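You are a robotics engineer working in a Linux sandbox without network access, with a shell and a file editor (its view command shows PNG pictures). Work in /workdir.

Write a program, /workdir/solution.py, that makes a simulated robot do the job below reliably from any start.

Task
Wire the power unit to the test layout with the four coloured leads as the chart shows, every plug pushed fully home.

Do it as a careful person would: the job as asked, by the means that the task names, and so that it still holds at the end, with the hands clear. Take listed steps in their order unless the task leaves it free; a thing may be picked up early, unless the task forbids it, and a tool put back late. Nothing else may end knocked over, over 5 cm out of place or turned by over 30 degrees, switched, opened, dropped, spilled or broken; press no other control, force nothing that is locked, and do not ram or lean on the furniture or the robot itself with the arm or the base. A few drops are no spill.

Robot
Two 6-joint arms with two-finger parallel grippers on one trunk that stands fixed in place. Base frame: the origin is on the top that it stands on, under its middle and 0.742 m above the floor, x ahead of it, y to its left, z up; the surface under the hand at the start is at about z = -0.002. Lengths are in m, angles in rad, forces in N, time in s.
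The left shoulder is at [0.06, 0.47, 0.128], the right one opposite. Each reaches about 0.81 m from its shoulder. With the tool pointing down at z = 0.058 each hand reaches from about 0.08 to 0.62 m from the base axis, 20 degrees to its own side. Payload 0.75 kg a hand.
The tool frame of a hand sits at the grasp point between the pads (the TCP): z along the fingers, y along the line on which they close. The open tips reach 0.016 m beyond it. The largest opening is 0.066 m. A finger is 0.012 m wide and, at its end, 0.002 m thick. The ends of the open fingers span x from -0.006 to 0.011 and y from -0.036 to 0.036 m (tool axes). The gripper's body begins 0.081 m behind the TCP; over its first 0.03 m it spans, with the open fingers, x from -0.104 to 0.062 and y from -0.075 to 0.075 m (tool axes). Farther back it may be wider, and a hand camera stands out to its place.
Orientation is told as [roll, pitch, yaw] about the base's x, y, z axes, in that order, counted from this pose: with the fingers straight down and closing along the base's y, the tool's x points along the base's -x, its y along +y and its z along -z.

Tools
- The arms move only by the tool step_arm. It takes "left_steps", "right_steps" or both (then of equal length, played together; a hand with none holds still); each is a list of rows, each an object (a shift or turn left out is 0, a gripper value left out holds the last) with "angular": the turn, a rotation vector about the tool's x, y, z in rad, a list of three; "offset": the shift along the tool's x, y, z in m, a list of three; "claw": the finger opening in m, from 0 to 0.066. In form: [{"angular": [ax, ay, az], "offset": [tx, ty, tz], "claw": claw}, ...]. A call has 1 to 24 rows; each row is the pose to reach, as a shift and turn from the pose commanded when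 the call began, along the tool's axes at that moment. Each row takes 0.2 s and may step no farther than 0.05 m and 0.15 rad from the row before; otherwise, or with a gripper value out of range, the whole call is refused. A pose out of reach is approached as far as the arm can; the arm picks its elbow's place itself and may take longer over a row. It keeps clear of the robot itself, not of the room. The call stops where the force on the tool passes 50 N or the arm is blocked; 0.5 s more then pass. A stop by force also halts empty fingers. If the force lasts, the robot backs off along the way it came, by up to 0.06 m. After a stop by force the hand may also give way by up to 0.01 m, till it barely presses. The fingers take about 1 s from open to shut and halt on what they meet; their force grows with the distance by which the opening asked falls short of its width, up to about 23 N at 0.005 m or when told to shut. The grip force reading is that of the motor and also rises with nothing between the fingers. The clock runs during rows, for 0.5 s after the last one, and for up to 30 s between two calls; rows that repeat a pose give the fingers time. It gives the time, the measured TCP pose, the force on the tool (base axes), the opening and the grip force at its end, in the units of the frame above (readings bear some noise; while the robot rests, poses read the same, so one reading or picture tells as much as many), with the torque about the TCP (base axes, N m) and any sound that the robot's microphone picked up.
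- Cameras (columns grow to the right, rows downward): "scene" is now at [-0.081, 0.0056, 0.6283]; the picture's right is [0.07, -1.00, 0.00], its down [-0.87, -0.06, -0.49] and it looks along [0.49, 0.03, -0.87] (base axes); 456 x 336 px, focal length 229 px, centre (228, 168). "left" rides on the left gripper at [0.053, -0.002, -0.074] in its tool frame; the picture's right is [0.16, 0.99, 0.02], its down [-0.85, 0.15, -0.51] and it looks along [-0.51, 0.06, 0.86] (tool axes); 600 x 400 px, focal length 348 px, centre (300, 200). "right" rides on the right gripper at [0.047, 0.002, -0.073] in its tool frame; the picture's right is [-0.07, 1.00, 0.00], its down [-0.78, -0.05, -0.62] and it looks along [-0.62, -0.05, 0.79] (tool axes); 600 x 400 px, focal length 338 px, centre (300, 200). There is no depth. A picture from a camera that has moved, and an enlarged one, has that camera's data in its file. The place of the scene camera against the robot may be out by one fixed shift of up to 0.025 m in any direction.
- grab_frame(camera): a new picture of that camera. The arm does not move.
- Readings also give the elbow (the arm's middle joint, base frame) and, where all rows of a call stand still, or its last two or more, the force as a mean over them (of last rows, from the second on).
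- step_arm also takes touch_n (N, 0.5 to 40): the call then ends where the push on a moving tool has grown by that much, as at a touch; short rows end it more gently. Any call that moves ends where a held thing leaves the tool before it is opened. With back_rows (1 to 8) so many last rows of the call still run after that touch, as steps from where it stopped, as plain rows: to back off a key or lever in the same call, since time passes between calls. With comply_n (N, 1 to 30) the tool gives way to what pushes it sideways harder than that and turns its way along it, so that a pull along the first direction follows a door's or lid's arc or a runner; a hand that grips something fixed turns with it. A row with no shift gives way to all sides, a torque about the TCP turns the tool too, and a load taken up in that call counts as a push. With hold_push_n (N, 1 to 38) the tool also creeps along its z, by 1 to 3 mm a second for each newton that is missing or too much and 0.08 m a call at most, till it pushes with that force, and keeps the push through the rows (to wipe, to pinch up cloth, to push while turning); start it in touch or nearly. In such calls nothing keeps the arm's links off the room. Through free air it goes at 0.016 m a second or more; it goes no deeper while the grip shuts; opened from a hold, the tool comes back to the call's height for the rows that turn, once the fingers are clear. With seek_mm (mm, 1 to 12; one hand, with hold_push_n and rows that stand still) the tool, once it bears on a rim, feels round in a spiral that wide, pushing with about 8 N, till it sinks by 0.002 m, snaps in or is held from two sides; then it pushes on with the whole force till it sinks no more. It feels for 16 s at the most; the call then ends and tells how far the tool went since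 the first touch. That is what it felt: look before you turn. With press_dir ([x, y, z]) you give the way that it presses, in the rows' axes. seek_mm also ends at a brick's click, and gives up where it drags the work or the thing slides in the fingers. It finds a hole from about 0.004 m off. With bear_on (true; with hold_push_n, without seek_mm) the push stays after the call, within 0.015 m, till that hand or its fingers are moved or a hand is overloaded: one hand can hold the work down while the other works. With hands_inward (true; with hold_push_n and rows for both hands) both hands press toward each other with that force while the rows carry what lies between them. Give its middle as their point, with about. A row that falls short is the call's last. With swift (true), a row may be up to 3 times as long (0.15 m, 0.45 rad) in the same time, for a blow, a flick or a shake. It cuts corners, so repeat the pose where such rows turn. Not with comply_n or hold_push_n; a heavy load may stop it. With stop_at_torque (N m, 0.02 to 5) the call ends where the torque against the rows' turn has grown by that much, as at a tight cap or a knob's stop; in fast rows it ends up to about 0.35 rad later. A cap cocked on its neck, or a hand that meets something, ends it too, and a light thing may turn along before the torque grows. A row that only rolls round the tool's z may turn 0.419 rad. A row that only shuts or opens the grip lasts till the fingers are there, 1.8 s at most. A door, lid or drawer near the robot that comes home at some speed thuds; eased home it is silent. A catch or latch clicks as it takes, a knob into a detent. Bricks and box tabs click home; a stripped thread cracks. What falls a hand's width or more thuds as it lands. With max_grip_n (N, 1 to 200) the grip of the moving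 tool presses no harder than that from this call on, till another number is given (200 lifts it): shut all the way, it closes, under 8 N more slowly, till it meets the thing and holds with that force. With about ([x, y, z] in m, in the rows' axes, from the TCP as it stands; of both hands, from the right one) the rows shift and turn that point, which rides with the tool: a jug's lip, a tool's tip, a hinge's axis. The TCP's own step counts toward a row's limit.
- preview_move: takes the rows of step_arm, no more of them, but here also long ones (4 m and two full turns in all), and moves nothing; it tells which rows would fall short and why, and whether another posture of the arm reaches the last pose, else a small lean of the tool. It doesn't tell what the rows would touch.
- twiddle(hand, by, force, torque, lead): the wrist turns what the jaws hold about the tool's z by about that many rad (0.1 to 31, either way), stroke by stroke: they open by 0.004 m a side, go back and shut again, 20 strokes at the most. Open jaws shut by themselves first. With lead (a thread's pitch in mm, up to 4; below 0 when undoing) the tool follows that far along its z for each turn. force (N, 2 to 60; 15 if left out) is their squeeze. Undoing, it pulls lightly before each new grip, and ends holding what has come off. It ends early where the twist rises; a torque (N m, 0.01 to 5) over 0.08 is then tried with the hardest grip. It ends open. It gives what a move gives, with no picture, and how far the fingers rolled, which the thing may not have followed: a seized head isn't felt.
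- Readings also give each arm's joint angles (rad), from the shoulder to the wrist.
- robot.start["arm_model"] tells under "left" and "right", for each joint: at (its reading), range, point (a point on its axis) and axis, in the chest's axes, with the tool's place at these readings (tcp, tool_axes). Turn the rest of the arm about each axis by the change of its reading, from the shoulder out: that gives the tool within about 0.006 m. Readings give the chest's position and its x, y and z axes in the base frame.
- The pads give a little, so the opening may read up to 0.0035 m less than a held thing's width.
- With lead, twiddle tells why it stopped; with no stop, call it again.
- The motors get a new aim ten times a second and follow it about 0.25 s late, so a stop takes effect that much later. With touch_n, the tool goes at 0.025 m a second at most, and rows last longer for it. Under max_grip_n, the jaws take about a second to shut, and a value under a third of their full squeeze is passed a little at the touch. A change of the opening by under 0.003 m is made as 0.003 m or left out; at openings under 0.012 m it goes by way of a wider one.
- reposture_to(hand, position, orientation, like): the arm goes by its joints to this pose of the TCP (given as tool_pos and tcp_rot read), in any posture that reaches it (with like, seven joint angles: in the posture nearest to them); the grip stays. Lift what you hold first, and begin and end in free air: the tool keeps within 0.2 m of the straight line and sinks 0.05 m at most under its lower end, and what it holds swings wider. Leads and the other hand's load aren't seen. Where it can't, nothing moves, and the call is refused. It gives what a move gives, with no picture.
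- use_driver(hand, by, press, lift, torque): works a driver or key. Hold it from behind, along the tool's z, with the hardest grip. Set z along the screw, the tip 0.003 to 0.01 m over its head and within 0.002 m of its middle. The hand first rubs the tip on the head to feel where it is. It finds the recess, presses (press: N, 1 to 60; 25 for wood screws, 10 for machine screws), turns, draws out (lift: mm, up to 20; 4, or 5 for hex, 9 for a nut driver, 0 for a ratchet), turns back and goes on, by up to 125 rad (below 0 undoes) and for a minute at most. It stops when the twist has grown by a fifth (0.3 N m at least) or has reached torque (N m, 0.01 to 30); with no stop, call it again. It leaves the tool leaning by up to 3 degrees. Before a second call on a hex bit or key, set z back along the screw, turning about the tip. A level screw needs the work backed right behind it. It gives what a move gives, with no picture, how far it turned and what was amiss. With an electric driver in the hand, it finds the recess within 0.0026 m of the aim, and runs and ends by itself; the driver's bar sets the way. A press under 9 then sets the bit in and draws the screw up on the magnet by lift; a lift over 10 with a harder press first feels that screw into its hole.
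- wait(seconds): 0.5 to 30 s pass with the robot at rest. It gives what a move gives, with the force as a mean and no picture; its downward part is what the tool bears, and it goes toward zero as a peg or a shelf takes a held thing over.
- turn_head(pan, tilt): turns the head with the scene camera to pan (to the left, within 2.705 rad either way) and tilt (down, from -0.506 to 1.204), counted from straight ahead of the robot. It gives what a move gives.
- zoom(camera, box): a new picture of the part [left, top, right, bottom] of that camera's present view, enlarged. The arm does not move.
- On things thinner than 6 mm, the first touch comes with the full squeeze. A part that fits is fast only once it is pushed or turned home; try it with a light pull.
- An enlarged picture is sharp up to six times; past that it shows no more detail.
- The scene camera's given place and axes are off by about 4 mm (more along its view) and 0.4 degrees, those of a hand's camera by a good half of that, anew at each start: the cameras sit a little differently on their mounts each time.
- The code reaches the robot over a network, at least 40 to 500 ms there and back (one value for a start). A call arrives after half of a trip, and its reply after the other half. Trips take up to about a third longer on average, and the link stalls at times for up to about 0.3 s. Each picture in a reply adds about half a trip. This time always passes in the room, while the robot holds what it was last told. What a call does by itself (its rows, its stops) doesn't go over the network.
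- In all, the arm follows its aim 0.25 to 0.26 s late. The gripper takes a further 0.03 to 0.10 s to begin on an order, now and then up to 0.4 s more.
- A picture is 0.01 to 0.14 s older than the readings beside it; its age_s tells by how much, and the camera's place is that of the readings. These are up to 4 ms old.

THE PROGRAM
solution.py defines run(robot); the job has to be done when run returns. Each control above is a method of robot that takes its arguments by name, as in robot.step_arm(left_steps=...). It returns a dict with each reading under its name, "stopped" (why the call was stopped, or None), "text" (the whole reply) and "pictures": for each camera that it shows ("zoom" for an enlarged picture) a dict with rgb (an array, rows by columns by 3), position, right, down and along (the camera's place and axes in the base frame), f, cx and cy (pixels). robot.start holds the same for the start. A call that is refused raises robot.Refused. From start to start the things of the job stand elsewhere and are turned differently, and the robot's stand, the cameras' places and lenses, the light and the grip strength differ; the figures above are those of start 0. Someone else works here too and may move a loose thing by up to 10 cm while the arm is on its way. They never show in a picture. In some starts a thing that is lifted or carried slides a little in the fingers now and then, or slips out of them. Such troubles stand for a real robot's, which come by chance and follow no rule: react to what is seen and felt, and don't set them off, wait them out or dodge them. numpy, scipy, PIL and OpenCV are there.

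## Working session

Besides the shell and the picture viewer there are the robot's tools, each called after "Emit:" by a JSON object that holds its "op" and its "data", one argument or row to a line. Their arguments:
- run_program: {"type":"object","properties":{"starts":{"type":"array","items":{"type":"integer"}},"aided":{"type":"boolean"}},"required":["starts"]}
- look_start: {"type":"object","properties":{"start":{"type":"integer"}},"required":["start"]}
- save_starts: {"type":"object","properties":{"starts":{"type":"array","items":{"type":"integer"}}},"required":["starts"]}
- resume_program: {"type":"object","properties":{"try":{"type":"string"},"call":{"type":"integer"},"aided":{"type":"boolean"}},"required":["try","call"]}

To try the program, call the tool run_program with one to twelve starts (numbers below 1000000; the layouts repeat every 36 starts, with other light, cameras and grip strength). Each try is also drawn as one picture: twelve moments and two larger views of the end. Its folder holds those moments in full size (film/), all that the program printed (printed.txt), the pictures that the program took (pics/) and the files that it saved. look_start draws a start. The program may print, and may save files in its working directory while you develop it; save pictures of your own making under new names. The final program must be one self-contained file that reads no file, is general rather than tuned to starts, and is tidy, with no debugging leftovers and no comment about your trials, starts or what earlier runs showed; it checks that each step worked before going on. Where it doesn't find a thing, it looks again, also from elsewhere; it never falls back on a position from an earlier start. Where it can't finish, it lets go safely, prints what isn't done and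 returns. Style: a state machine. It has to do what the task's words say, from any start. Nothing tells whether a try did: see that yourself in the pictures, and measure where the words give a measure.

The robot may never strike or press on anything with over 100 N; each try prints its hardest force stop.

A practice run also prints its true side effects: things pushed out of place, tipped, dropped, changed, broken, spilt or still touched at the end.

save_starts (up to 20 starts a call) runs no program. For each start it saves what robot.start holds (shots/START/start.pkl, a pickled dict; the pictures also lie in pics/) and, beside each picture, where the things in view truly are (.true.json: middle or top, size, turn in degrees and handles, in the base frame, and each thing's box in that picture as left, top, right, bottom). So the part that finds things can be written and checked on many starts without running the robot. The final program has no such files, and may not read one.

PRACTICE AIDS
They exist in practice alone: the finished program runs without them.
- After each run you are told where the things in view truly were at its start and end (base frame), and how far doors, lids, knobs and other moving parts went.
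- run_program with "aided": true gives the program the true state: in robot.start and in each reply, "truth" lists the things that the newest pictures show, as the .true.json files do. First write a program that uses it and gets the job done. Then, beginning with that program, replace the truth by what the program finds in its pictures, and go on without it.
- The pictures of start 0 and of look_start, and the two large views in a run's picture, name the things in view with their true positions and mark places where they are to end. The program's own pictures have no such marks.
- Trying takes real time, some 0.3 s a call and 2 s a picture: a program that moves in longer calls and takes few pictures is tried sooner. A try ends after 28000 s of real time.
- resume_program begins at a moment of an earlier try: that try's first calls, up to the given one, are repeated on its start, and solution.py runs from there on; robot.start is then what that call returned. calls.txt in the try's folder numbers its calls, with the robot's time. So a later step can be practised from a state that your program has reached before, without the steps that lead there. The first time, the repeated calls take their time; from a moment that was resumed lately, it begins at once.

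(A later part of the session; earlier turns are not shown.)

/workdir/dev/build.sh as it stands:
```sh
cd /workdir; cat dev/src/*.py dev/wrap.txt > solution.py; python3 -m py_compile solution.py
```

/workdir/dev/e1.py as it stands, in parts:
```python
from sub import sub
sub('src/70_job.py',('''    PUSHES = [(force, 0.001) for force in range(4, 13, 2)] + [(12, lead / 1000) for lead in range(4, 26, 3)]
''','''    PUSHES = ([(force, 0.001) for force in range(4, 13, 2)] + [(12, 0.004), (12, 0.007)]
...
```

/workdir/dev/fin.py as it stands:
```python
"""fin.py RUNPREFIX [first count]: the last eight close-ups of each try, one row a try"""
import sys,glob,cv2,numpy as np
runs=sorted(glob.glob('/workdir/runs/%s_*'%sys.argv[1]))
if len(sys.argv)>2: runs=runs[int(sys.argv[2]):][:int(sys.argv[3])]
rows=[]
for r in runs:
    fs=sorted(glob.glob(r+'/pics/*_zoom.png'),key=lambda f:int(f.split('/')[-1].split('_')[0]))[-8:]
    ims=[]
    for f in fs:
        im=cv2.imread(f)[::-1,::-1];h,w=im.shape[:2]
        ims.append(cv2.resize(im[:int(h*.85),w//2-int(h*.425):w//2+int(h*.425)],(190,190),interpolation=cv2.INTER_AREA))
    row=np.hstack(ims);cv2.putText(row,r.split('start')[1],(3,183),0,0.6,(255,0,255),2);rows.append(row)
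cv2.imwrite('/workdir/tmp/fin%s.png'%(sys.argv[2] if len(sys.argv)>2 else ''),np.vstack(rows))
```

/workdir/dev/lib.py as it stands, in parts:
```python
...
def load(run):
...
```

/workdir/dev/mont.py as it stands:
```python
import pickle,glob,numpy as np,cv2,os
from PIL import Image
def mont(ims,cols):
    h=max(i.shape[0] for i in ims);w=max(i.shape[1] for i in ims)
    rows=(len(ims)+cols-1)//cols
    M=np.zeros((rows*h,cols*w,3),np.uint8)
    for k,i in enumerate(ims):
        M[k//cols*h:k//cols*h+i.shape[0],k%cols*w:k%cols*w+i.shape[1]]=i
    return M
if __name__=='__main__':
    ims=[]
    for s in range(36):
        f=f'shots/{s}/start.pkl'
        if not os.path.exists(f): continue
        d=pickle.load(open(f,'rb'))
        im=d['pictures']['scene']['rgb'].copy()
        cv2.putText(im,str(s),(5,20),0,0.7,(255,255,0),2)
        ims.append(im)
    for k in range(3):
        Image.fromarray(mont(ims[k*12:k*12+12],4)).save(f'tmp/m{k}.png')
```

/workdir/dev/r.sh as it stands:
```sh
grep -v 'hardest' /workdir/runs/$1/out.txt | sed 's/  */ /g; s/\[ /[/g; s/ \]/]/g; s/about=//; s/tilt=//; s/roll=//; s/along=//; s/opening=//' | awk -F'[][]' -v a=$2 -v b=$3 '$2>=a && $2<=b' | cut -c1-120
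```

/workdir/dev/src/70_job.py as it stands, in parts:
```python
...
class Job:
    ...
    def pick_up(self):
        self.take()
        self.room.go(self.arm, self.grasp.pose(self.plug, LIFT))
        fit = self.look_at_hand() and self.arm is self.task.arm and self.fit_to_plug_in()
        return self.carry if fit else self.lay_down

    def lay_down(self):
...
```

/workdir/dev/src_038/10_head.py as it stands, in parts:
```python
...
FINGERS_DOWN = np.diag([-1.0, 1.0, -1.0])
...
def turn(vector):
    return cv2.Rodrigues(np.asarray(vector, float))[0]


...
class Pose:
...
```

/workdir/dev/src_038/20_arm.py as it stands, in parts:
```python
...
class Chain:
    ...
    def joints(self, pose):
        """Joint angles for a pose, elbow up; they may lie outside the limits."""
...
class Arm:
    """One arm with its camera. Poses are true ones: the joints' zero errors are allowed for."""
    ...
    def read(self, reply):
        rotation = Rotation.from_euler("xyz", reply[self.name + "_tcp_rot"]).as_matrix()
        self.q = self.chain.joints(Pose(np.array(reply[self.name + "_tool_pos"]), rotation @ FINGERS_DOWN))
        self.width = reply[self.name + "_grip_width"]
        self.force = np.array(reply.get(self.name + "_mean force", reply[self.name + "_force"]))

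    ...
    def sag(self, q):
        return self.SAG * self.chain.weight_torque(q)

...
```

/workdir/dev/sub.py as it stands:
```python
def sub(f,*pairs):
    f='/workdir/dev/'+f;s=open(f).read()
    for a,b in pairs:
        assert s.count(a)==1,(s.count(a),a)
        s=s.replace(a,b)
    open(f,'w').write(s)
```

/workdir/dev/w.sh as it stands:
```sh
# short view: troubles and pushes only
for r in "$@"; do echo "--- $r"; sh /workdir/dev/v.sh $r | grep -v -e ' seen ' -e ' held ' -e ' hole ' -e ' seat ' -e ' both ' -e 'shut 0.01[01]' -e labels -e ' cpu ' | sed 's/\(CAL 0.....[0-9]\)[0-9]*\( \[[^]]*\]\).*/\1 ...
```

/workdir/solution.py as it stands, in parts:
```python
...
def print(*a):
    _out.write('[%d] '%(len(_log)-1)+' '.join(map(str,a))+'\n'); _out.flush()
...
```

```bash
cd /workdir/dev; cat lib.py | head -50; cat > t19.py <<'E'
from lib import *
import glob
np.set_printoptions(precision=2,suppress=True,linewidth=200)
def events(run):
    L=[];f=open(f'/workdir/runs/{run}/log.pkl','rb')
    try:
        while 1: L.append(pickle.load(f))
    except EOFError: pass
    st=L[0][2]
    for p in st['pictures'].values(): p['rgb']=np.zeros((400,600,3),np.uint8)
    class R: start=st
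    out={}
    for h in('left','right'):
        a=Arm(R,h);ev=[];aim=None
        for i,(n,k,o) in enumerate(L):
            if n=='reposture_to' and k['hand']==h:
                aim=Pose(np.array(k['position']),Rotation.from_euler('xyz',k['orientation']).as_matrix()@FINGERS_DOWN);a.read(o)
            if n=='step_arm' and h+'_steps' in k and aim is not None:
                r=k[h+'_steps'][-1];prev=a.chain.joints(aim);q0=a.q;aim=aim@Pose(np.array(r['offset']),turn(r['angular']));a.read(o)
                if o['stopped']: aim=None;continue
                c=a.chain.joints(aim)
                ev.append((i,c-prev,a.q-q0,a.q-c-a.sag(a.q),a.play(a.q),np.linalg.norm(a.force),a.q,a.width))
        out[h]=ev
    return out
if __name__=='__main__':
  for run in sorted(glob.glob('/workdir/runs/03[18]*')):
    run=run.split('/')[-1]
    for h,ev in events(run).items():
        S=[[] for _ in range(6)];last=[None]*6
        for i,w,dq,off,play,f,q,wd in ev:
            for j in range(6):
                if f>6: last[j]=None
                elif np.sign(w[j])*dq[j]>0.0012:
                    if last[j] and last[j][0]!=np.sign(w[j]) and abs(last[j][2]-q).max()<0.08 and abs(dq).max()<0.08: S[j].append((off[j]-last[j][1])*last[j][0]/2/play[j])
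                    last[j]=(np.sign(w[j]),off[j],q)
        print(run,h[0],'  '.join(f'{np.median(s):.2f}±{1.48*np.median(abs(s-np.median(s))):.2f}' if len(s)>3 else '    -    ' for s in map(np.array,S)),len(S[1]))
E
python3 t19.py
```

```text
import glob,pickle,json,os,sys
sys.path.insert(0,'/workdir/dev')
from mont import mont,Image
def note(*a): print(*a)
exec(compile(''.join(open(f).read() for f in sorted(glob.glob('/workdir/dev/src/*.py'))),'src','exec'))
np.set_printoptions(precision=4,suppress=True,linewidth=200)
class Lazy(dict):
    def __missing__(s,k):
        if k=='rgb': return np.array(Image.open(s['file']).convert('RGB'))
        raise KeyError(k)
def load(run):
    if not run.startswith('/'): run='/workdir/runs/'+run
    L=[]
    with open(run+'/log.pkl','rb') as f:
        while True:
            try:L.append(pickle.load(f))
            except EOFError:break
    fs=sorted(glob.glob(run+'/pics/*.png'),key=lambda f:int(os.path.basename(f).split('_')[0]))
    js=[json.load(open(f[:-3]+'json')) for f in fs];k=0
    for i,(n,_,o) in enumerate(L):
        for c,p in o['pictures'].items():
            p=o['pictures'][c]=Lazy(p)
            for j in range(k if i else 0,len(fs)):
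                if fs[j].endswith(c+'.png') and np.allclose(js[j]['position'],p['position']) and js[j]['f']==p['f']:
                    p['file']=fs[j];k=max(k,j+1);break
    return L
class Fake:
    def __init__(s,L): s.start=L[0][2]
def pictures(L,arms=None):
    arms=arms or {h:Arm(Fake(L),h) for h in('left','right')};P=[]
    for i,(n,k,o) in enumerate(L):
        if n=='step_arm':
            for a in arms.values(): a.read(o)
        for c,p in o['pictures'].items():
            h=k.get('camera',c)
            if h in arms and 'file' in p: P.append(Picture(arms[h],o,c));P[-1].i=i;P[-1].file=p['file']
    return arms,P
def show(ims,cols,sc=1):
    M=mont(ims,cols)
    if sc!=1: M=cv2.resize(M,None,fx=sc,fy=sc,interpolation=cv2.INTER_AREA)
    Image.fromarray(M).save('/workdir/tmp/m.png')
def label(im,t):
    cv2.putText(im,str(t),(4,22),0,0.7,(255,0,255),2);return im
def calibrated(run):
    L=load(run);arms,P=pictures(L);E,V=pickle.load(open(f'/workdir/runs/{run}/cal.pkl','rb'))
    for h,a in arms.items():
        a.errors=E[h]
        if os.path.exists(f'/workdir/runs/{run}/whites.pkl'):
            a.whites=pickle.load(open(f'/workdir/runs/{run}/whites.pkl','rb'))[h];continue
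        cal=[int(l[1:l.index(']')]) for l in open(f'/workdir/runs/{run}/out.txt') if ' CAL ' in l][-1]
031_start146 l     -          -          -      0.65±0.82  0.37±0.94  1.25±0.38 1
031_start146 r 1.42±0.12  1.20±0.26  1.67±0.33  0.90±0.73  0.91±0.38  0.77±0.35 7
031_start149 l 1.07±0.33      -      1.25±0.29  0.09±0.81  0.27±1.49  0.63±0.56 2
031_start149 r 1.15±0.44  0.82±0.74  0.53±1.17  0.93±0.40  0.44±1.31  1.01±0.44 10
031_start150 l 1.51±0.24      -      1.17±0.22  1.43±0.31  0.09±0.93  1.31±0.73 2
031_start150 r 1.30±0.25      -      1.04±0.89  0.27±0.39  0.19±1.16  0.72±0.71 2
031_start151 l 1.21±0.47  1.13±0.19      -      0.66±0.22  0.91±1.23  1.01±0.73 5
031_start151 r 0.77±0.90  1.16±0.16  1.05±0.33  0.21±0.49  0.45±1.15  0.74±0.27 9
031_start152 l 1.34±0.11  1.20±0.17      -      0.97±0.84  1.51±0.97  0.75±1.08 4
031_start152 r     -      1.09±0.12  -0.05±0.76  0.20±0.24  0.26±0.69  0.99±0.37 8
031_start153 l     -          -          -      1.34±2.01  -0.24±1.78  1.20±0.91 0
031_start153 r 1.37±0.13      -      0.44±1.31  0.57±0.93  0.54±1.48  0.97±0.50 2
031_start154 l 1.17±0.23      -          -      0.21±1.69  -0.13±0.95  1.07±0.62 2
031_start154 r 1.24±0.22  1.14±0.13  0.77±0.67  0.45±0.47  0.66±1.38  1.48±0.23 4
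031_start155 l 1.08±0.71  1.24±0.32  1.78±0.33  0.53±0.33  0.95±1.55  0.84±0.89 13
031_start155 r 1.44±0.23      -      0.61±0.58  -0.01±0.72  -0.58±0.76  1.35±0.68 0
031_start158 l 1.48±0.25      -      1.02±0.37  -0.02±1.02  0.55±1.38  0.95±0.62 0
031_start158 r     -      0.99±0.21      -      0.79±1.08  1.02±0.66  0.86±0.47 6
031_start159 l 0.97±0.40  0.99±0.10      -      0.01±1.06  1.00±1.16  0.58±1.19 4
031_start159 r 1.55±0.54  1.25±0.11  1.18±1.10  0.28±0.70  0.75±1.23  0.62±0.65 5
031_start161 l 1.37±0.14  1.00±0.52  1.25±1.02  0.61±0.75  1.10±0.78  0.55±0.61 5
031_start161 r     -      1.18±0.36      -      0.45±0.96  0.39±0.54  0.99±0.42 4
031_start171 l 0.73±1.14  1.21±0.27  0.86±0.76  0.18±1.49  0.67±1.44  0.96±1.31 9
031_start171 r 1.68±0.69  0.86±0.63  0.45±0.82  0.20±0.60  0.11±1.52  1.07±0.46 15
038_start194 l 1.41±0.41  1.18±0.15  0.90±0.31  0.24±2.10  0.27±1.03  1.23±1.26 9
038_start194 r     -      0.90±0.33  0.98±0.12  0.45±1.21  0.60±0.54  1.05±0.75 8
038_start199 l 1.60±0.55  1.03±0.27      -      0.05±0.71  0.82±1.18  0.84±0.59 7
038_start199 r     -      1.12±0.29  1.42±0.42  0.25±0.74  0.59±1.50  0.58±0.48 7
038_start200 l 1.61±0.23  1.18±0.15  1.17±0.37  0.31±0.98  0.47±1.50  0.83±1.01 8
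038_start200 r 0.72±0.04  1.31±0.26  0.94±0.78  0.56±0.56  0.74±1.22  0.69±0.51 8
038_start201 l 1.41±0.38  1.26±0.16      -      -0.32±1.24  1.67±0.43  1.72±1.19 5
038_start201 r 1.23±0.27  0.45±0.73  1.02±0.50  0.57±0.81  0.85±0.91  1.26±0.31 7
038_start202 l     -          -      1.31±0.31  0.57±1.11  0.38±1.01  0.84±0.83 3
038_start202 r     -      1.02±0.17  0.30±0.59  0.14±0.63  0.22±1.06  1.06±0.26 5
038_start203 l 1.47±0.17  1.14±0.11  1.63±0.22  0.22±1.32  0.17±0.69  0.74±1.28 10
038_start203 r     -          -          -      0.35±0.61  0.87±1.28  1.05±0.72 3
038_start204 l 1.23±0.10  1.12±0.19  1.21±0.55  0.63±0.70  0.82±0.85  0.68±0.60 4
038_start204 r 1.09±0.38      -      0.98±0.68  0.05±0.80  0.23±1.48  0.71±0.62 3
038_start205 l 1.26±0.35  0.44±0.13      -      0.28±0.91  0.46±1.16  1.10±0.62 5
038_start205 r     -          -          -      0.41±0.34  0.54±1.48  0.73±0.62 2
```

```bash
cd /workdir/dev; python3 resume.py 038_start204 381 scan_bench green right "j.run();return"; cat fault.txt; cat v.sh
```

```text
# ---- development: self-made drops
_rng=np.random.default_rng()
def _drop(arm):
    note('   FAULT drop at',arm.pose.outer(GRIP))
    arm.send([arm.aim]*5,claw=0.03); arm.send([arm.aim.shifted(0.004*UP*k) for k in range(5)]); arm.send([arm.aim]*5,claw=0.0)
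    arm.give_up('lost the held thing')
def _faulty(name,p,after):
    plain=getattr(Job,name)
    def f(self):
        self.faults=getattr(self,'faults',0)
        hit=self.faults<5 and _rng.random()<p
        self.faults+=hit
        if hit and not after: _drop(self.arm)
        r=plain(self)
        if hit: _drop(self.arm)
        return r
    f.__name__=name; setattr(Job,name,f)
_faulty('carry',0.12,False);_faulty('line_up',0.2,False);_faulty('enter',0.2,False)
grep -v -e settle -e ' push ' -e ' spot ' -e option -e 'hardest press' -e '== ' /workdir/runs/$1/out.txt | sed 's/  */ /g; s/\[ /[/g; s/ \]/]/g' | cut -c1-170
```

Emit:
{"op": "resume_program", "data": {
  "try": "038_start204",
  "call": 381
}}

```text
start 204: the program ran to its end; ended at 1520 s after 525 calls; force stops 0; side effects: none; picture: runs/050_start204/film.png
truly, at the start (base frame, m): red lead middle [0.305, 0.011, 0.003]; red plug middle [0.343, 0.296, 0.006], turned -125.0 degrees; red plug middle [0.284, -0.271, 0.006], turned 61.0 degrees; blue lead middle [0.102, 0.128, 0.002]; blue plug middle [0.221, 0.361, 0.006], turned 13.0 degrees; blue plug middle [0.051, -0.14, 0.006], turned 104.0 degrees; green lead middle [0.284, 0.169, 0.002]; green plug middle [0.372, 0.416, 0.006], turned 98.0 degrees; green plug middle [0.243, -0.095, 0.006], turned 24.0 degrees; yellow lead middle [0.19, 0.142, 0.002]; yellow plug middle [0.309, 0.396, 0.006], turned 16.0 degrees; yellow plug middle [0.174, -0.147, 0.006], turned 130.0 degrees; brown model paint pot middle [0.574, -0.394, 0.022], turned -122.0 degrees; test layout chart middle [0.603, 0.102, 0.127], turned -96.0 degrees; yellow model paint pot middle [0.581, -0.347, 0.022], turned -90.0 degrees
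truly, at the end (base frame, m): red lead middle [0.298, 0.176, 0.009]; red plug middle [0.395, 0.412, 0.032], turned 85.0 degrees; red plug middle [0.347, -0.058, 0.032], turned -20.0 degrees; blue lead middle [0.285, 0.15, 0.013]; blue plug middle [0.389, 0.361, 0.033], turned -7.0 degrees; blue plug middle [0.36, 0.071, 0.032], turned -81.0 degrees; green lead middle [0.263, 0.103, 0.013]; green plug middle [0.384, 0.309, 0.032], turned 101.0 degrees; green plug middle [0.341, -0.123, 0.032], turned -65.0 degrees; yellow lead middle [0.246, 0.083, 0.01]; yellow plug middle [0.379, 0.258, 0.032], turned -78.0 degrees; yellow plug middle [0.354, 0.006, 0.032], turned -52.0 degrees; yellow model paint pot middle [0.581, -0.347, 0.022], turned -90.0 degrees; brown model paint pot middle [0.574, -0.394, 0.022], turned -122.0 degrees; grey model paint pot middle [0.575, -0.243, 0.022], turned 43.0 degrees; blue model paint pot middle [0.627, -0.305, 0.022], turned -30.0 degrees
```

```bash
cd /workdir/dev; sh r.sh 050_start204 0 1700 | grep -v -e settle -e ' push ' -e ' press ' -e '== ' -e ' seen ' -e ' held ' -e ' hole ' -e ' both ' -e ' spot ' -e ' seat '| head -90
```

```text
[14] option green Grasp(0, 0.38, 0, -0.002, 0.019, raised=0.005, heedless=False)
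[19] option green Grasp(0, 0.38, 0, 0.007, 0.027, raised=0.0, heedless=False)
[22] option green Grasp(0, 0.38, 0, -0.002, 0.019, raised=0.005, heedless=False)
[27] option green None
[31] cord off 0.0010189448528565963
[31] drag [0.2643 -0.1651 0.0164] [0.22 -0.215 0.0405]
[43] shut 0.0 [-0.32 0.23 0.96]
[70] option green Grasp(0, 0.38, 0, -0.002, 0.019, raised=0.005, heedless=False)
[81] shut 0.0112 [0.41 0.54 0.79]
[90] lay at [0.26 -0.22 0.0065] 0.0
[119] option green Grasp(0, 0.38, 0, -0.002, 0.027, raised=0.0, heedless=False)
[128] shut 0.0156 [-0.4 0.08 1.94]
[152] PUSHED 0 True [0.5 -0.6 0.1] 0.0
[174] option red Grasp(0, -0.25, 0, -0.002, 0.027, raised=0.0, heedless=False)
[174] option yellow Grasp(0, 0.38, 0, -0.002, 0.027, raised=0.0, heedless=False)
[184] shut 0.0112 [-0.19 0.65 3.01]
[186] lay at [0.32 0.29 0.0069] 1.1
[206] option red Grasp(0, 0.38, 0, -0.002, 0.027, raised=0.0, heedless=False)
[206] option green Grasp(0, 0.38, -0.11, -0.002, 0.019, raised=0.005, heedless=False)
[206] option yellow Grasp(0, 0.38, 0, -0.002, 0.027, raised=0.0, heedless=False)
[216] shut 0.0112 [-0.14 -0.78 5.31]
[240] PUSHED 0 True [0.3 0.2 0.3] 0.0
[263] option green Grasp(0, 0.38, -0.11, -0.002, 0.027, raised=0.0, heedless=False)
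[263] option yellow Grasp(0, 0.38, 0, -0.002, 0.027, raised=0.0, heedless=False)
[274] shut 0.0112 [1.28 1.21 3.2]
[296] PUSHED 0 True [1.1 0.4 -0.1] 0.1
[320] option green Grasp(0, 0.38, 0, -0.002, 0.027, raised=0.0, heedless=False)
[331] shut 0.0112 [0.47 -1.36 1.63]
[354] PUSHED 0 True [0.7 0.1 0.1] 0.5
[386] option blue None
[389] cord off 0.0010019270106883236
[389] drag [0.2044 -0.3825 0.0168] [0.1393 -0.1978 0.044]
[400] shut 0.0017 [-0.31 1.52 5.21]
[430] option blue Grasp(0, 0.38, 0, -0.002, 0.027, raised=0.0, heedless=False)
[442] shut 0.0112 [-0.21 0.73 3.9]
[444] lay at [0.17 0.05 0.0069] 1.1
[464] option blue Grasp(0, 0.38, 0, -0.002, 0.027, raised=0.0, heedless=False)
[474] shut 0.0112 [-1.29 1.31 3.54]
[495] PUSHED 0 True [-0.3 0.2 0.6] 0.8
[525] All four leads are wired as the chart shows.
[525] cpu 38.690928836
```

```bash
cd /workdir/dev; ls ../runs | tail -3; cat > /tmp/e.py <<'E'
from sub import sub
sub('src/70_job.py',
("        return self.carry if fit else self.lay_down\n","        return self.carry if fit and not self.grasp.raised else self.lay_down\n"))
E
grep -q 'fit and not self.grasp.raised' src/70_job.py || python3 - < /tmp/e.py; grep -n 'self.carry if' src/70_job.py; sh build.sh; python3 -c "import ast;ast.parse(open('/workdir/solution.py').read())"; tail -4 ../solution.py; df -h /workdir | tail -1
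```

```text
048_start204
049_start201
050_start204
389:        return self.carry if fit and not self.grasp.raised else self.lay_down
    try: _run(_Rec(robot))
    except Exception:
        print(_tb.format_exc()); _b.print(_tb.format_exc()[-600:])
    print('cpu',_time.process_time())
/dev/vda        252G  9.3G   72G  12% /
```

Emit:
{"op": "run_program", "data": {
  "starts": [206,207,208,209,210,211,212,213,214,215,240,237]
}}

```text
start 206: the program ran to its end; ended at 1305 s after 754 calls; force stops 0; side effects: none; picture: runs/051_start206/film.png
truly, at the start (base frame, m): red lead middle [0.303, 0.073, -0.001]; red plug middle [0.355, 0.369, 0.003], turned 85.0 degrees; red plug middle [0.261, -0.225, 0.003], turned 18.0 degrees; blue lead middle [0.239, 0.161, 0.0]; blue plug middle [0.238, 0.439, 0.003], turned 114.0 degrees; blue plug middle [0.162, -0.127, 0.003], turned -4.0 degrees; green lead middle [0.365, 0.211, -0.001]; green plug middle [0.331, 0.505, 0.003], turned 61.0 degrees; green plug middle [0.39, -0.088, 0.003], turned -160.0 degrees; yellow lead middle [0.238, 0.161, 0.0]; yellow plug middle [0.213, 0.451, 0.003], turned 29.0 degrees; yellow plug middle [0.351, -0.103, 0.003], turned 175.0 degrees; test layout chart middle [0.625, 0.179, 0.132], turned -88.0 degrees
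truly, at the end (base frame, m): red lead middle [0.286, 0.217, 0.011]; red plug middle [0.369, 0.463, 0.03], turned -90.0 degrees; red plug middle [0.383, -0.012, 0.03], turned -34.0 degrees; blue lead middle [0.275, 0.218, 0.01]; blue plug middle [0.37, 0.41, 0.03], turned -62.0 degrees; blue plug middle [0.379, 0.122, 0.031], turned 155.0 degrees; green lead middle [0.285, 0.14, 0.007]; green plug middle [0.372, 0.357, 0.031], turned -12.0 degrees; green plug middle [0.386, -0.08, 0.03], turned -71.0 degrees; yellow lead middle [0.238, 0.166, 0.008]; yellow plug middle [0.374, 0.303, 0.031], turned 5.0 degrees; yellow plug middle [0.381, 0.055, 0.03], turned -60.0 degrees; test layout chart middle [0.625, 0.179, 0.132], turned -88.0 degrees; yellow model paint pot middle [0.642, -0.232, 0.02], turned -64.0 degrees; brown model paint pot middle [0.674, -0.323, 0.02], turned -94.0 degrees; blue model paint pot middle [0.695, -0.197, 0.02], turned 14.0 degrees

start 207: the program ran to its end; ended at 1354 s after 712 calls; force stops 0; side effects: none; picture: runs/051_start207/film.png
truly, at the start (base frame, m): red lead middle [0.194, 0.062, -0.001]; red plug middle [0.148, 0.321, 0.003], turned 117.0 degrees; red plug middle [0.286, -0.193, 0.003], turned 82.0 degrees; blue lead middle [0.088, 0.029, -0.001]; blue plug middle [0.03, 0.32, 0.003], turned 79.0 degrees; blue plug middle [0.172, -0.246, 0.003], turned 69.0 degrees; green lead middle [0.251, 0.214, -0.001]; green plug middle [0.234, 0.513, 0.003], turned -47.0 degrees; green plug middle [0.27, -0.085, 0.003], turned -143.0 degrees; yellow lead middle [0.258, 0.258, 0.0]; yellow plug middle [0.32, -0.018, 0.003], turned 165.0 degrees; test layout chart middle [0.559, 0.186, 0.133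], turned -89.0 degrees
truly, at the end (base frame, m): red lead middle [0.235, 0.174, 0.011]; red plug middle [0.306, 0.424, 0.029], turned 12.0 degrees; red plug middle [0.321, -0.047, 0.029], turned -31.0 degrees; blue lead middle [0.173, 0.216, 0.008]; blue plug middle [0.308, 0.374, 0.029], turned 16.0 degrees; blue plug middle [0.318, 0.082, 0.029], turned -9.0 degrees; green lead middle [0.216, 0.101, 0.006]; green plug middle [0.309, 0.323, 0.029], turned -90.0 degrees; green plug middle [0.324, -0.111, 0.029], turned 1.0 degrees; yellow lead middle [0.182, 0.155, 0.015]; yellow plug middle [0.311, 0.272, 0.029], turned -179.0 degrees; yellow plug middle [0.32, 0.017, 0.029], turned -6.0 degrees; test layout chart middle [0.559, 0.186, 0.133], turned -89.0 degrees; yellow model paint pot middle [0.581, -0.243, 0.022], turned 19.0 degrees; brown model paint pot middle [0.621, -0.356, 0.022], turned -130.0 degrees; grey model paint pot middle [0.57, -0.141, 0.022], turned 85.0 degrees

start 208: the program ran to its end; ended at 1021 s after 638 calls; force stops 0; side effects: none; picture: runs/051_start208/film.png
truly, at the start (base frame, m): red lead middle [0.355, -0.139, 0.001]; red plug middle [0.319, 0.155, 0.004], turned 33.0 degrees; red plug middle [0.393, -0.434, 0.004], turned 118.0 degrees; blue lead middle [0.202, -0.057, 0.001]; blue plug middle [0.207, 0.227, 0.004], turned 53.0 degrees; blue plug middle [0.181, -0.34, 0.004], turned 39.0 degrees; green lead middle [0.276, 0.008, 0.001]; green plug middle [0.237, 0.306, 0.004], turned -67.0 degrees; green plug middle [0.317, -0.289, 0.004], turned -100.0 degrees; yellow lead middle [0.347, 0.042, 0.001]; yellow plug middle [0.34, 0.339, 0.004], turned 25.0 degrees; yellow plug middle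 [0.325, -0.254, 0.004], turned -23.0 degrees; test layout chart middle [0.64, -0.027, 0.135], turned -94.0 degrees; grey model paint pot middle [0.599, -0.38, 0.022], turned 14.0 degrees
truly, at the end (base frame, m): red lead middle [0.343, 0.034, 0.01]; red plug middle [0.423, 0.278, 0.031], turned 86.0 degrees; red plug middle [0.388, -0.194, 0.031], turned 143.0 degrees; blue lead middle [0.267, 0.086, 0.01]; blue plug middle [0.419, 0.226, 0.031], turned 39.0 degrees; blue plug middle [0.398, -0.064, 0.031], turned 42.0 degrees; green lead middle [0.292, -0.031, 0.009]; green plug middle [0.383, -0.259, 0.031], turned -82.0 degrees; yellow lead middle [0.26, 0.009, 0.009]; yellow plug middle [0.393, -0.129, 0.031], turned -50.0 degrees; grey model paint pot middle [0.599, -0.38, 0.022], turned 14.0 degrees; blue model paint pot middle [0.659, -0.403, 0.022], turned 26.0 degrees; brown model paint pot middle [0.617, -0.504, 0.022], turned -119.0 degrees; yellow model paint pot middle [0.651, -0.455, 0.022], turned -23.0 degrees; test layout chart middle [0.64, -0.027, 0.135], turned -94.0 degrees

start 209: the program ran to its end; ended at 1015 s after 668 calls; force stops 0; side effects: none; picture: runs/051_start209/film.png
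truly, at the start (base frame, m): red lead middle [0.311, -0.061, 0.001]; red plug middle [0.355, 0.236, 0.005], turned 83.0 degrees; blue lead middle [0.272, 0.022, 0.001]; blue plug middle [0.281, 0.27, 0.005], turned 146.0 degrees; green lead middle [0.351, 0.119, 0.0]; green plug middle [0.356, 0.387, 0.005], turned 63.0 degrees; green plug middle [0.322, -0.171, 0.005], turned 126.0 degrees; yellow lead middle [0.055, 0.094, 0.0]; test layout chart middle [0.602, 0.006, 0.134], turned -97.0 degrees; grey model paint pot middle [0.559, -0.3, 0.021], turned 104.0 degrees
truly, at the end (base frame, m): red lead middle [0.294, 0.117, 0.011]; blue lead middle [0.278, 0.107, 0.013]; blue plug middle [0.352, 0.021, 0.032], turned 104.0 degrees; green lead middle [0.307, 0.054, 0.007]; yellow lead middle [0.211, 0.08, 0.009]; yellow plug middle [0.345, -0.046, 0.032], turned 52.0 degrees; grey model paint pot middle [0.559, -0.3, 0.021], turned 104.0 degrees; brown model paint pot middle [0.557, -0.427, 0.021], turned -68.0 degrees; blue model paint pot middle [0.622, -0.338, 0.021], turned 6.0 degrees; yellow model paint pot middle [0.622, -0.385, 0.021], turned -19.0 degrees; test layout chart middle [0.602, 0.006, 0.134], turned -97.0 degrees

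start 210: the program ran to its end; ended at 983 s after 651 calls; force stops 0; side effects: none; picture: runs/051_start210/film.png
truly, at the start (base frame, m): red lead middle [0.217, -0.05, 0.001]; red plug middle [0.188, 0.249, 0.004], turned 32.0 degrees; red plug middle [0.242, -0.349, 0.004], turned 138.0 degrees; blue lead middle [0.214, 0.024, 0.001]; blue plug middle [0.282, 0.302, 0.004], turned 143.0 degrees; blue plug middle [0.156, -0.242, 0.004], turned 23.0 degrees; green lead middle [0.343, 0.137, 0.0]; green plug middle [0.327, 0.437, 0.004], turned 5.0 degrees; green plug middle [0.36, -0.163, 0.004], turned 180.0 degrees; yellow lead middle [0.181, 0.062, 0.002]; yellow plug middle [0.131, 0.358, 0.004], turned 60.0 degrees; yellow plug middle [0.247, -0.23, 0.004], turned 132.0 degrees; test layout chart middle [0.621, 0.045, 0.134], turned -94.0 degrees; grey model paint pot middle [0.664, -0.232, 0.024], turned 47.0 degrees
truly, at the end (base frame, m): red lead middle [0.293, 0.107, 0.012]; red plug middle [0.386, 0.35, 0.031], turned 89.0 degrees; red plug middle [0.373, -0.125, 0.032], turned 86.0 degrees; blue lead middle [0.257, 0.128, 0.011]; blue plug middle [0.384, 0.297, 0.031], turned 146.0 degrees; blue plug middle [0.376, 0.009, 0.031], turned 37.0 degrees; green lead middle [0.276, 0.034, 0.008]; green plug middle [0.371, -0.193, 0.031], turned -27.0 degrees; yellow lead middle [0.233, 0.088, 0.011]; yellow plug middle [0.382, 0.19, 0.032], turned 59.0 degrees; yellow plug middle [0.375, -0.058, 0.031], turned 18.0 degrees; yellow model paint pot middle [0.633, -0.386, 0.024], turned -9.0 degrees; blue model paint pot middle [0.658, -0.314, 0.024], turned 27.0 degrees; grey model paint pot middle [0.664, -0.232, 0.024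], turned 47.0 degrees; brown model paint pot middle [0.66, -0.479, 0.024], turned -37.0 degrees; test layout chart middle [0.621, 0.045, 0.134], turned -94.0 degrees

start 211: the program ran to its end; ended at 1294 s after 718 calls; force stops 0; side effects: none; picture: runs/051_start211/film.png
truly, at the start (base frame, m): red lead middle [0.222, 0.055, 0.001]; red plug middle [0.21, 0.309, 0.005], turned 105.0 degrees; red plug middle [0.203, -0.222, 0.005], turned 118.0 degrees; blue lead middle [0.129, 0.075, 0.001]; blue plug middle [0.14, 0.364, 0.005], turned 16.0 degrees; blue plug middle [0.143, -0.215, 0.005], turned 75.0 degrees; green lead middle [0.303, 0.186, 0.001]; green plug middle [0.201, 0.431, 0.005], turned 100.0 degrees; green plug middle [0.326, -0.078, 0.005], turned 85.0 degrees; yellow lead middle [0.175, 0.062, 0.001]; yellow plug middle [0.158, 0.363, 0.005], turned -68.0 degrees; yellow plug middle [0.18, -0.238, 0.005], turned -103.0 degrees; test layout chart middle [0.595, 0.152, 0.134], turned -89.0 degrees
truly, at the end (base frame, m): red lead middle [0.269, 0.191, 0.011]; red plug middle [0.347, 0.436, 0.032], turned -119.0 degrees; red plug middle [0.358, -0.04, 0.032], turned 12.0 degrees; blue lead middle [0.275, 0.182, 0.012]; blue plug middle [0.348, 0.382, 0.032], turned -89.0 degrees; blue plug middle [0.355, 0.095, 0.033], turned -164.0 degrees; green lead middle [0.256, 0.12, 0.008]; green plug middle [0.349, 0.329, 0.032], turned -138.0 degrees; green plug middle [0.36, -0.108, 0.032], turned -20.0 degrees; yellow lead middle [0.209, 0.136, 0.009]; yellow plug middle [0.35, 0.274, 0.032], turned -165.0 degrees; yellow plug middle [0.356, 0.027, 0.032], turned -43.0 degrees; test layout chart middle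 [0.595, 0.152, 0.134], turned -89.0 degrees; blue model paint pot middle [0.609, -0.237, 0.021], turned 50.0 degrees; yellow model paint pot middle [0.657, -0.31, 0.021], turned -58.0 degrees; brown model paint pot middle [0.675, -0.382, 0.021], turned -88.0 degrees

start 212: the program ran to its end; ended at 962 s after 638 calls; force stops 0; side effects: none; picture: runs/051_start212/film.png
truly, at the start (base frame, m): red lead middle [0.096, -0.027, -0.006]; red plug middle [0.129, 0.268, -0.003], turned 64.0 degrees; red plug middle [0.111, -0.304, -0.003], turned 90.0 degrees; blue lead middle [0.075, -0.104, -0.007]; blue plug middle [0.101, 0.191, -0.003], turned -65.0 degrees; blue plug middle [0.139, -0.352, -0.003], turned 100.0 degrees; green lead middle [0.267, -0.031, -0.007]; green plug middle [0.279, 0.269, -0.003], turned 58.0 degrees; green plug middle [0.256, -0.332, -0.003], turned 173.0 degrees; yellow lead middle [0.226, 0.119, -0.007]; yellow plug middle [0.275, 0.383, -0.003], turned 27.0 degrees; yellow plug middle [0.205, -0.148, -0.003], turned 51.0 degrees; test layout chart middle [0.551, -0.03, 0.125], turned -96.0 degrees; grey model paint pot middle [0.539, -0.292, 0.015], turned 41.0 degrees; yellow model paint pot middle [0.53, -0.429, 0.015], turned -16.0 degrees; blue model paint pot middle [0.59, -0.371, 0.015], turned -39.0 degrees
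truly, at the end (base frame, m): red lead middle [0.237, 0.07, 0.007]; red plug middle [0.355, 0.301, 0.024], turned -97.0 degrees; red plug middle [0.304, -0.173, 0.024], turned 46.0 degrees; blue lead middle [0.19, 0.11, 0.002]; blue plug middle [0.349, 0.247, 0.024], turned 74.0 degrees; blue plug middle [0.318, -0.039, 0.024], turned -85.0 degrees; green lead middle [0.223, -0.019, 0.001]; green plug middle [0.343, 0.194, 0.024], turned 90.0 degrees; green plug middle [0.296, -0.241, 0.024], turned 76.0 degrees; yellow lead middle [0.193, 0.07, 0.0]; yellow plug middle [0.338, 0.14, 0.024], turned 113.0 degrees; grey model paint pot middle [0.539, -0.292, 0.015], turned 41.0 degrees; yellow model paint pot middle [0.53, -0.429, 0.015], turned -16.0 degrees; blue model paint pot middle [0.59, -0.371, 0.015], turned -39.0 degrees; brown model paint pot middle [0.557, -0.516, 0.015], turned -81.0 degrees; test layout chart middle [0.551, -0.03, 0.125], turned -96.0 degrees

start 213: the program ran to its end; ended at 1246 s after 649 calls; force stops 0; side effects: none; picture: runs/051_start213/film.png
truly, at the start (base frame, m): red lead middle [0.138, 0.022, -0.003]; red plug middle [0.133, 0.306, 0.0], turned 55.0 degrees; red plug middle [0.226, -0.258, 0.0], turned 34.0 degrees; blue lead middle [0.176, 0.14, -0.003]; blue plug middle [0.223, 0.431, 0.0], turned 101.0 degrees; blue plug middle [0.135, -0.155, 0.0], turned -62.0 degrees; green lead middle [0.271, 0.101, -0.003]; green plug middle [0.284, -0.151, 0.0], turned -7.0 degrees; yellow lead middle [0.256, 0.026, -0.003]; yellow plug middle [0.305, -0.241, 0.0], turned 4.0 degrees; test layout chart middle [0.604, 0.139, 0.123], turned -89.0 degrees
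truly, at the end (base frame, m): red lead middle [0.285, 0.17, 0.009]; red plug middle [0.378, -0.062, 0.026], turned -40.0 degrees; blue lead middle [0.239, 0.185, 0.005]; blue plug middle [0.368, 0.359, 0.027], turned -12.0 degrees; blue plug middle [0.375, 0.067, 0.027], turned -80.0 degrees; green lead middle [0.275, 0.085, 0.005]; green plug middle [0.369, 0.307, 0.027], turned -35.0 degrees; yellow lead middle [0.235, 0.096, 0.004]; yellow plug middle [0.37, 0.256, 0.027], turned 114.0 degrees; yellow plug middle [0.377, 0.003, 0.027], turned -72.0 degrees; yellow model paint pot middle [0.614, -0.315, 0.018], turned -56.0 degrees; test layout chart middle [0.604, 0.139, 0.123], turned -89.0 degrees; blue model paint pot middle [0.652, -0.265, 0.018], turned -28.0 degrees; brown model paint pot middle [0.668, -0.355, 0.018], turned -57.0 degrees; grey model paint pot middle [0.645, -0.194, 0.018], turned 54.0 degrees

start 214: the program ran to its end; ended at 1186 s after 782 calls; force stops 0; side effects: none; picture: runs/051_start214/film.png
truly, at the start (base frame, m): red lead middle [0.229, -0.012, -0.005]; red plug middle [0.23, 0.272, -0.001], turned 152.0 degrees; red plug middle [0.205, -0.296, -0.001], turned 34.0 degrees; blue lead middle [0.128, 0.046, -0.005]; blue plug middle [0.155, 0.324, -0.001], turned 147.0 degrees; blue plug middle [0.18, -0.216, -0.001], turned 47.0 degrees; green lead middle [0.309, 0.145, -0.005]; green plug middle [0.336, 0.428, -0.001], turned 78.0 degrees; green plug middle [0.301, -0.117, -0.001], turned 82.0 degrees; yellow lead middle [0.278, 0.14, -0.004]; yellow plug middle [0.282, 0.412, -0.001], turned 48.0 degrees; yellow plug middle [0.191, -0.095, -0.001], turned 25.0 degrees; test layout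 chart middle [0.555, 0.055, 0.118], turned -93.0 degrees; grey model paint pot middle [0.529, -0.264, 0.015], turned 114.0 degrees
truly, at the end (base frame, m): red lead middle [0.24, 0.112, 0.008]; red plug middle [0.328, 0.357, 0.026], turned 90.0 degrees; red plug middle [0.305, -0.119, 0.026], turned 26.0 degrees; blue lead middle [0.191, 0.131, 0.003]; blue plug middle [0.326, 0.303, 0.026], turned -81.0 degrees; blue plug middle [0.312, 0.017, 0.026], turned -99.0 degrees; green lead middle [0.226, 0.038, 0.004]; green plug middle [0.323, 0.249, 0.026], turned -32.0 degrees; green plug middle [0.302, -0.187, 0.026], turned -63.0 degrees; yellow lead middle [0.185, 0.095, 0.004]; yellow plug middle [0.321, 0.196, 0.026], turned -132.0 degrees; yellow plug middle [0.308, -0.051, 0.026], turned -81.0 degrees; yellow model paint pot middle [0.538, -0.373, 0.015], turned -28.0 degrees; grey model paint pot middle [0.529, -0.264, 0.015], turned 114.0 degrees; blue model paint pot middle [0.59, -0.304, 0.015], turned 20.0 degrees; brown model paint pot middle [0.571, -0.438, 0.015], turned -96.0 degrees

start 215: the program ran to its end; ended at 1197 s after 623 calls; force stops 0; side effects: none; picture: runs/051_start215/film.png
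truly, at the start (base frame, m): red lead middle [0.294, 0.108, -0.004]; red plug middle [0.37, -0.181, -0.001], turned -171.0 degrees; blue lead middle [0.175, -0.054, -0.004]; blue plug middle [0.243, -0.312, -0.001], turned 99.0 degrees; green lead middle [0.292, 0.011, -0.003]; green plug middle [0.28, 0.286, 0.001], turned 78.0 degrees; green plug middle [0.296, -0.269, -0.001], turned 90.0 degrees; yellow lead middle [0.157, 0.001, -0.005]; test layout chart middle [0.597, 0.107, 0.127], turned -81.0 degrees; grey model paint pot middle [0.666, -0.191, 0.016], turned 100.0 degrees; blue model paint pot middle [0.664, -0.266, 0.016], turned 32.0 degrees
truly, at the end (base frame, m): red lead middle [0.266, 0.103, 0.003]; red plug middle [0.384, -0.116, 0.024], turned -70.0 degrees; blue lead middle [0.221, 0.119, 0.004]; blue plug middle [0.335, 0.302, 0.025], turned 29.0 degrees; blue plug middle [0.369, 0.01, 0.024], turned -79.0 degrees; green lead middle [0.275, 0.018, 0.003]; green plug middle [0.391, -0.179, 0.025], turned 135.0 degrees; yellow lead middle [0.222, 0.046, 0.003]; test layout chart middle [0.597, 0.107, 0.127], turned -81.0 degrees; blue model paint pot middle [0.664, -0.266, 0.016], turned 32.0 degrees; brown model paint pot middle [0.68, -0.411, 0.016], turned -16.0 degrees; yellow model paint pot middle [0.69, -0.348, 0.016], turned -58.0 degrees; grey model paint pot middle [0.666, -0.191, 0.016], turned 100.0 degrees

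start 240: the program ran to its end; ended at 1175 s after 721 calls; force stops 0; side effects: none; picture: runs/051_start240/film.png
truly, at the start (base frame, m): red lead middle [0.304, 0.01, 0.003]; red plug middle [0.345, 0.296, 0.006], turned -130.0 degrees; red plug middle [0.284, -0.269, 0.006], turned 65.0 degrees; blue lead middle [0.102, 0.128, 0.002]; blue plug middle [0.221, 0.361, 0.006], turned 13.0 degrees; blue plug middle [0.052, -0.139, 0.006], turned 104.0 degrees; green lead middle [0.283, 0.167, 0.002]; green plug middle [0.371, 0.414, 0.006], turned 102.0 degrees; green plug middle [0.243, -0.095, 0.006], turned 23.0 degrees; yellow lead middle [0.191, 0.142, 0.002]; yellow plug middle [0.309, 0.396, 0.006], turned 19.0 degrees; yellow plug middle [0.173, -0.146, 0.006], turned 129.0 degrees; test layout chart middle [0.603, 0.102, 0.127], turned -96.0 degrees; grey model paint pot middle [0.575, -0.243, 0.022], turned 43.0 degrees
truly, at the end (base frame, m): red lead middle [0.299, 0.163, 0.01]; red plug middle [0.395, 0.412, 0.032], turned 26.0 degrees; red plug middle [0.347, -0.058, 0.032], turned -33.0 degrees; blue lead middle [0.236, 0.215, 0.011]; blue plug middle [0.389, 0.361, 0.032], turned -64.0 degrees; blue plug middle [0.36, 0.071, 0.032], turned -88.0 degrees; green lead middle [0.269, 0.116, 0.011]; green plug middle [0.384, 0.308, 0.032], turned -168.0 degrees; green plug middle [0.341, -0.123, 0.032], turned -24.0 degrees; yellow lead middle [0.224, 0.154, 0.011]; yellow plug middle [0.379, 0.258, 0.032], turned -154.0 degrees; yellow plug middle [0.354, 0.006, 0.032], turned -73.0 degrees; yellow model paint pot middle [0.581, -0.347, 0.022], turned -90.0 degrees; brown model paint pot middle [0.574, -0.394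, 0.022], turned -122.0 degrees; grey model paint pot middle [0.575, -0.243, 0.022], turned 43.0 degrees; blue model paint pot middle [0.627, -0.305, 0.022], turned -30.0 degrees

start 237: the program ran to its end; ended at 998 s after 609 calls; force stops 0; side effects: none; picture: runs/051_start237/film.png
truly, at the start (base frame, m): red lead middle [0.314, -0.039, -0.006]; red plug middle [0.344, 0.247, -0.002], turned 71.0 degrees; red plug middle [0.298, -0.332, -0.002], turned 115.0 degrees; blue lead middle [0.128, -0.005, -0.006]; green lead middle [0.318, 0.107, -0.005]; green plug middle [0.344, 0.402, -0.002], turned -12.0 degrees; yellow lead middle [0.145, 0.112, -0.005]; yellow plug middle [0.292, 0.359, -0.002], turned 23.0 degrees; test layout chart middle [0.603, 0.068, 0.128], turned -91.0 degrees; brown model paint pot middle [0.61, -0.389, 0.015], turned -68.0 degrees; yellow model paint pot middle [0.586, -0.313, 0.015], turned 1.0 degrees
truly, at the end (base frame, m): red lead middle [0.291, 0.149, 0.007]; blue lead middle [0.225, 0.19, 0.002]; blue plug middle [0.369, 0.348, 0.023], turned -81.0 degrees; blue plug middle [0.361, 0.054, 0.023], turned -4.0 degrees; green lead middle [0.277, 0.091, 0.001]; yellow lead middle [0.226, 0.153, 0.003]; yellow model paint pot middle [0.586, -0.313, 0.015], turned 1.0 degrees; grey model paint pot middle [0.593, -0.239, 0.015], turned 108.0 degrees; brown model paint pot middle [0.61, -0.389, 0.015], turned -68.0 degrees; blue model paint pot middle [0.654, -0.295, 0.015], turned 19.0 degrees; test layout chart middle [0.603, 0.068, 0.128], turned -91.0 degrees
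```

```bash
cd /workdir; sh dev/w.sh $(cd runs; ls -d 051*) | grep -v -e ' shut ' -e '^ok' -e serve -e CAL -e ' press ' -e ' pull '; for r in runs/051*; do echo $r $(grep ' seat ' $r/out.txt | tail -8 | awk '{print $(NF-1)"/"$NF}'); done; cd dev; python3 fin.py 051 0 6; python3 fin.py 051 6 6
```

```text
--- 051_start206
[116] cord off 0.0010011861592728903
[116] drag [0.3774 -0.0156 0.0123] [0.2658 -0.013 0.0385]
[332] lay at [0.17 0.005 0.0031] -1.1
[422] cord off 0.00100306935782258
[422] drag [0.3474 0.4116 0.0123] [0.3054 0.3419 0.0398]
[586] !! stopped in row 1 (left hand): the force on the tool changed by as much as was asked; the commanded pose now lies on the r
[586] pick_up: the left arm stopped in row 1 (left hand): the force on the tool changed by as much as was asked; the commanded pos
[615] lay at [0.215 0.23 0.003] 1.079623059649629
[754] All four leads are wired as the chart shows.
--- 051_start207
[122] lay at [0.215 -0.025 0.0005] -0.8398971500221646
[314] cord off 0.0010490115957417555
[314] drag [0.2649 -0.0183 0.0116] [0.2142 -0.1784 0.039]
[325] !! stopped in row 8 (right hand): the force on the tool changed by as much as was asked; the commanded pose now lies on the 
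[325] drag_clear: the right arm stopped in row 8 (right hand): the force on the tool changed by as much as was asked; the commande
[524] lay at [0.14 0.2 0.0014] 1.1
[619] cord off 0.0010232660532512913
[619] drag [0.1627 0.2988 0.0114] [0.1365 -0.039 0.0384]
[712] All four leads are wired as the chart shows.
--- 051_start208
[126] lay at [0.305 -0.34 0.0038] -0.9367986244788753
[167] lay at [0.26 -0.25 0.0041] -1.1
[638] All four leads are wired as the chart shows.
--- 051_start209
[123] pick_up: the fingers did not close on the green plug
[157] lay at [0.275 -0.16 0.0061] -1.0612204325224779
[415] lay at [0.29 0.215 0.0054] 0.8306716981075102
[668] All four leads are wired as the chart shows.
--- 051_start210
[124] lay at [0.305 -0.175 0.0036] -1.0241509492990586
[557] cord off 0.0010077251461004845
[557] drag [0.139 0.3292 0.012] [0.1766 0.1641 0.0393]
[651] All four leads are wired as the chart shows.
--- 051_start211
[30] locate_units: the wide views of the sockets do not agree yet
[329] lay at [0.17 -0.01 0.0035] -1.1
[533] cord off 0.00100348089495234
[533] drag [0.1465 0.3276 0.0121] [0.1695 0.1416 0.0396]
[627] cord off 0.0010522214471661176
[627] drag [0.122 0.3281 0.012] [0.1732 0.1417 0.0395]
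[718] All four leads are wired as the chart shows.
--- 051_start212
[290] cord off 0.0010341287401586503
[290] drag [0.0919 -0.3272 0.0036] [0.1759 -0.1751 0.0309]
[331] lay at [0.155 -0.205 -0.0036] 0.0
[638] All four leads are wired as the chart shows.
--- 051_start213
[203] PUSHED 0 False [-6.4 -2.6 -1.1] 0.3
[225] PUSHED 1 True [2. 0.3 -0.9] 0.3
[336] PUSHED 0 False [-9.4 -2.2 -2.9] 0.9
[343] lay at [0.245 -0.115 -0.0008] 0.0
[649] All four leads are wired as the chart shows.
--- 051_start214
[358] cord off 0.0012483370849796596
[358] drag [0.3175 0.3058 0.006] [0.2297 0.1793 0.0336]
[466] lay at [0.14 0.14 -0.0013] 1.0483357856252935
[560] lay at [0.155 0.17 -0.0013] 0.916817776062731
[658] cord off 0.0010114971952207153
[658] drag [0.2436 0.1072 0.0082] [0.2514 -0.0114 0.0353]
[705] lay at [0.185 0.185 -0.0014] 1.0748525780058014
[782] All four leads are wired as the chart shows.
--- 051_start215
[316] lay at [0.155 -0.205 -0.0019] -1.1
[623] All four leads are wired as the chart shows.
--- 051_start237
[520] cord off 0.0010025652711453193
[520] drag [0.0771 0.3161 0.0076] [0.2017 0.1621 0.0347]
[609] All four leads are wired as the chart shows.
--- 051_start240
[186] lay at [0.23 -0.07 0.0067] -1.1
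[285] lay at [0.14 -0.145 0.0066] -1.1
[367] cord off 0.0010264728543685664
[367] drag [0.2061 -0.0516 0.0165] [0.2364 0.0065 0.0438]
[515] cord off 0.0010012483303638634
[515] drag [0.3773 0.2619 0.0161] [0.2235 0.281 0.0432]
[528] !! stopped in row 8 (left hand): the force on the tool changed by as much as was asked; the commanded pose now lies on the r
[528] drag_clear: the left arm stopped in row 8 (left hand): the force on the tool changed by as much as was asked; the commanded 
[721] All four leads are wired as the chart shows.
runs/051_start206 -0.29/1.0 -0.08/1.0 -0.3/0.97 -0.15/1.0 -0.23/1.0 -0.27/1.0 -0.06/1.0 0.06/1.0
runs/051_start207 -0.31/1.0 -0.38/1.0 -0.31/1.0 -0.21/0.99 -0.42/1.0 0.16/1.0 -0.08/1.0 -0.16/1.0
runs/051_start208 -0.26/0.99 -0.31/1.0 -0.29/1.0 -0.29/1.0 -0.1/1.0 -0.19/1.0 -0.25/1.0 -0.24/1.0
runs/051_start209 0.16/1.0 -0.13/0.99 -0.1/1.0 0.03/1.0 0.07/1.0 0.13/1.0 0.05/0.98 -0.15/0.99
runs/051_start210 -0.15/1.0 -0.18/1.0 -0.11/0.99 -0.06/0.99 -0.08/1.0 -0.12/1.0 0.15/1.0 0.16/1.0
runs/051_start211 -0.23/1.0 0.21/1.0 -0.03/1.0 0.07/1.0 -0.09/1.0 -0.03/0.99 0.06/1.0 0.12/1.0
runs/051_start212 -0.14/0.99 -0.13/1.0 -0.18/1.0 -0.16/1.0 -0.12/1.0 0.03/1.0 -0.09/1.0 -0.1/1.0
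runs/051_start213 -0.45/1.0 -0.36/1.0 -0.41/1.0 -0.49/1.0 -0.15/1.0 -0.25/1.0 -0.32/1.0 -0.42/1.0
runs/051_start214 -0.02/1.0 -0.26/1.0 -0.09/1.0 -0.04/1.0 -0.13/1.0 -0.08/1.0 0.04/1.0 -0.02/1.0
runs/051_start215 -0.35/1.0 -0.41/1.0 -0.38/1.0 -0.38/1.0 -0.25/1.0 -0.1/1.0 -0.29/1.0 -0.32/1.0
runs/051_start237 -0.33/1.0 -0.56/1.0 -0.52/1.0 -0.5/1.0 -0.52/0.97 -0.45/1.0 -0.3/0.99 -0.39/1.0
runs/051_start240 -0.12/1.0 0.03/1.0 -0.31/1.0 -0.13/1.0 -0.19/1.0 -0.24/1.0 -0.16/0.95 -0.16/1.0
```

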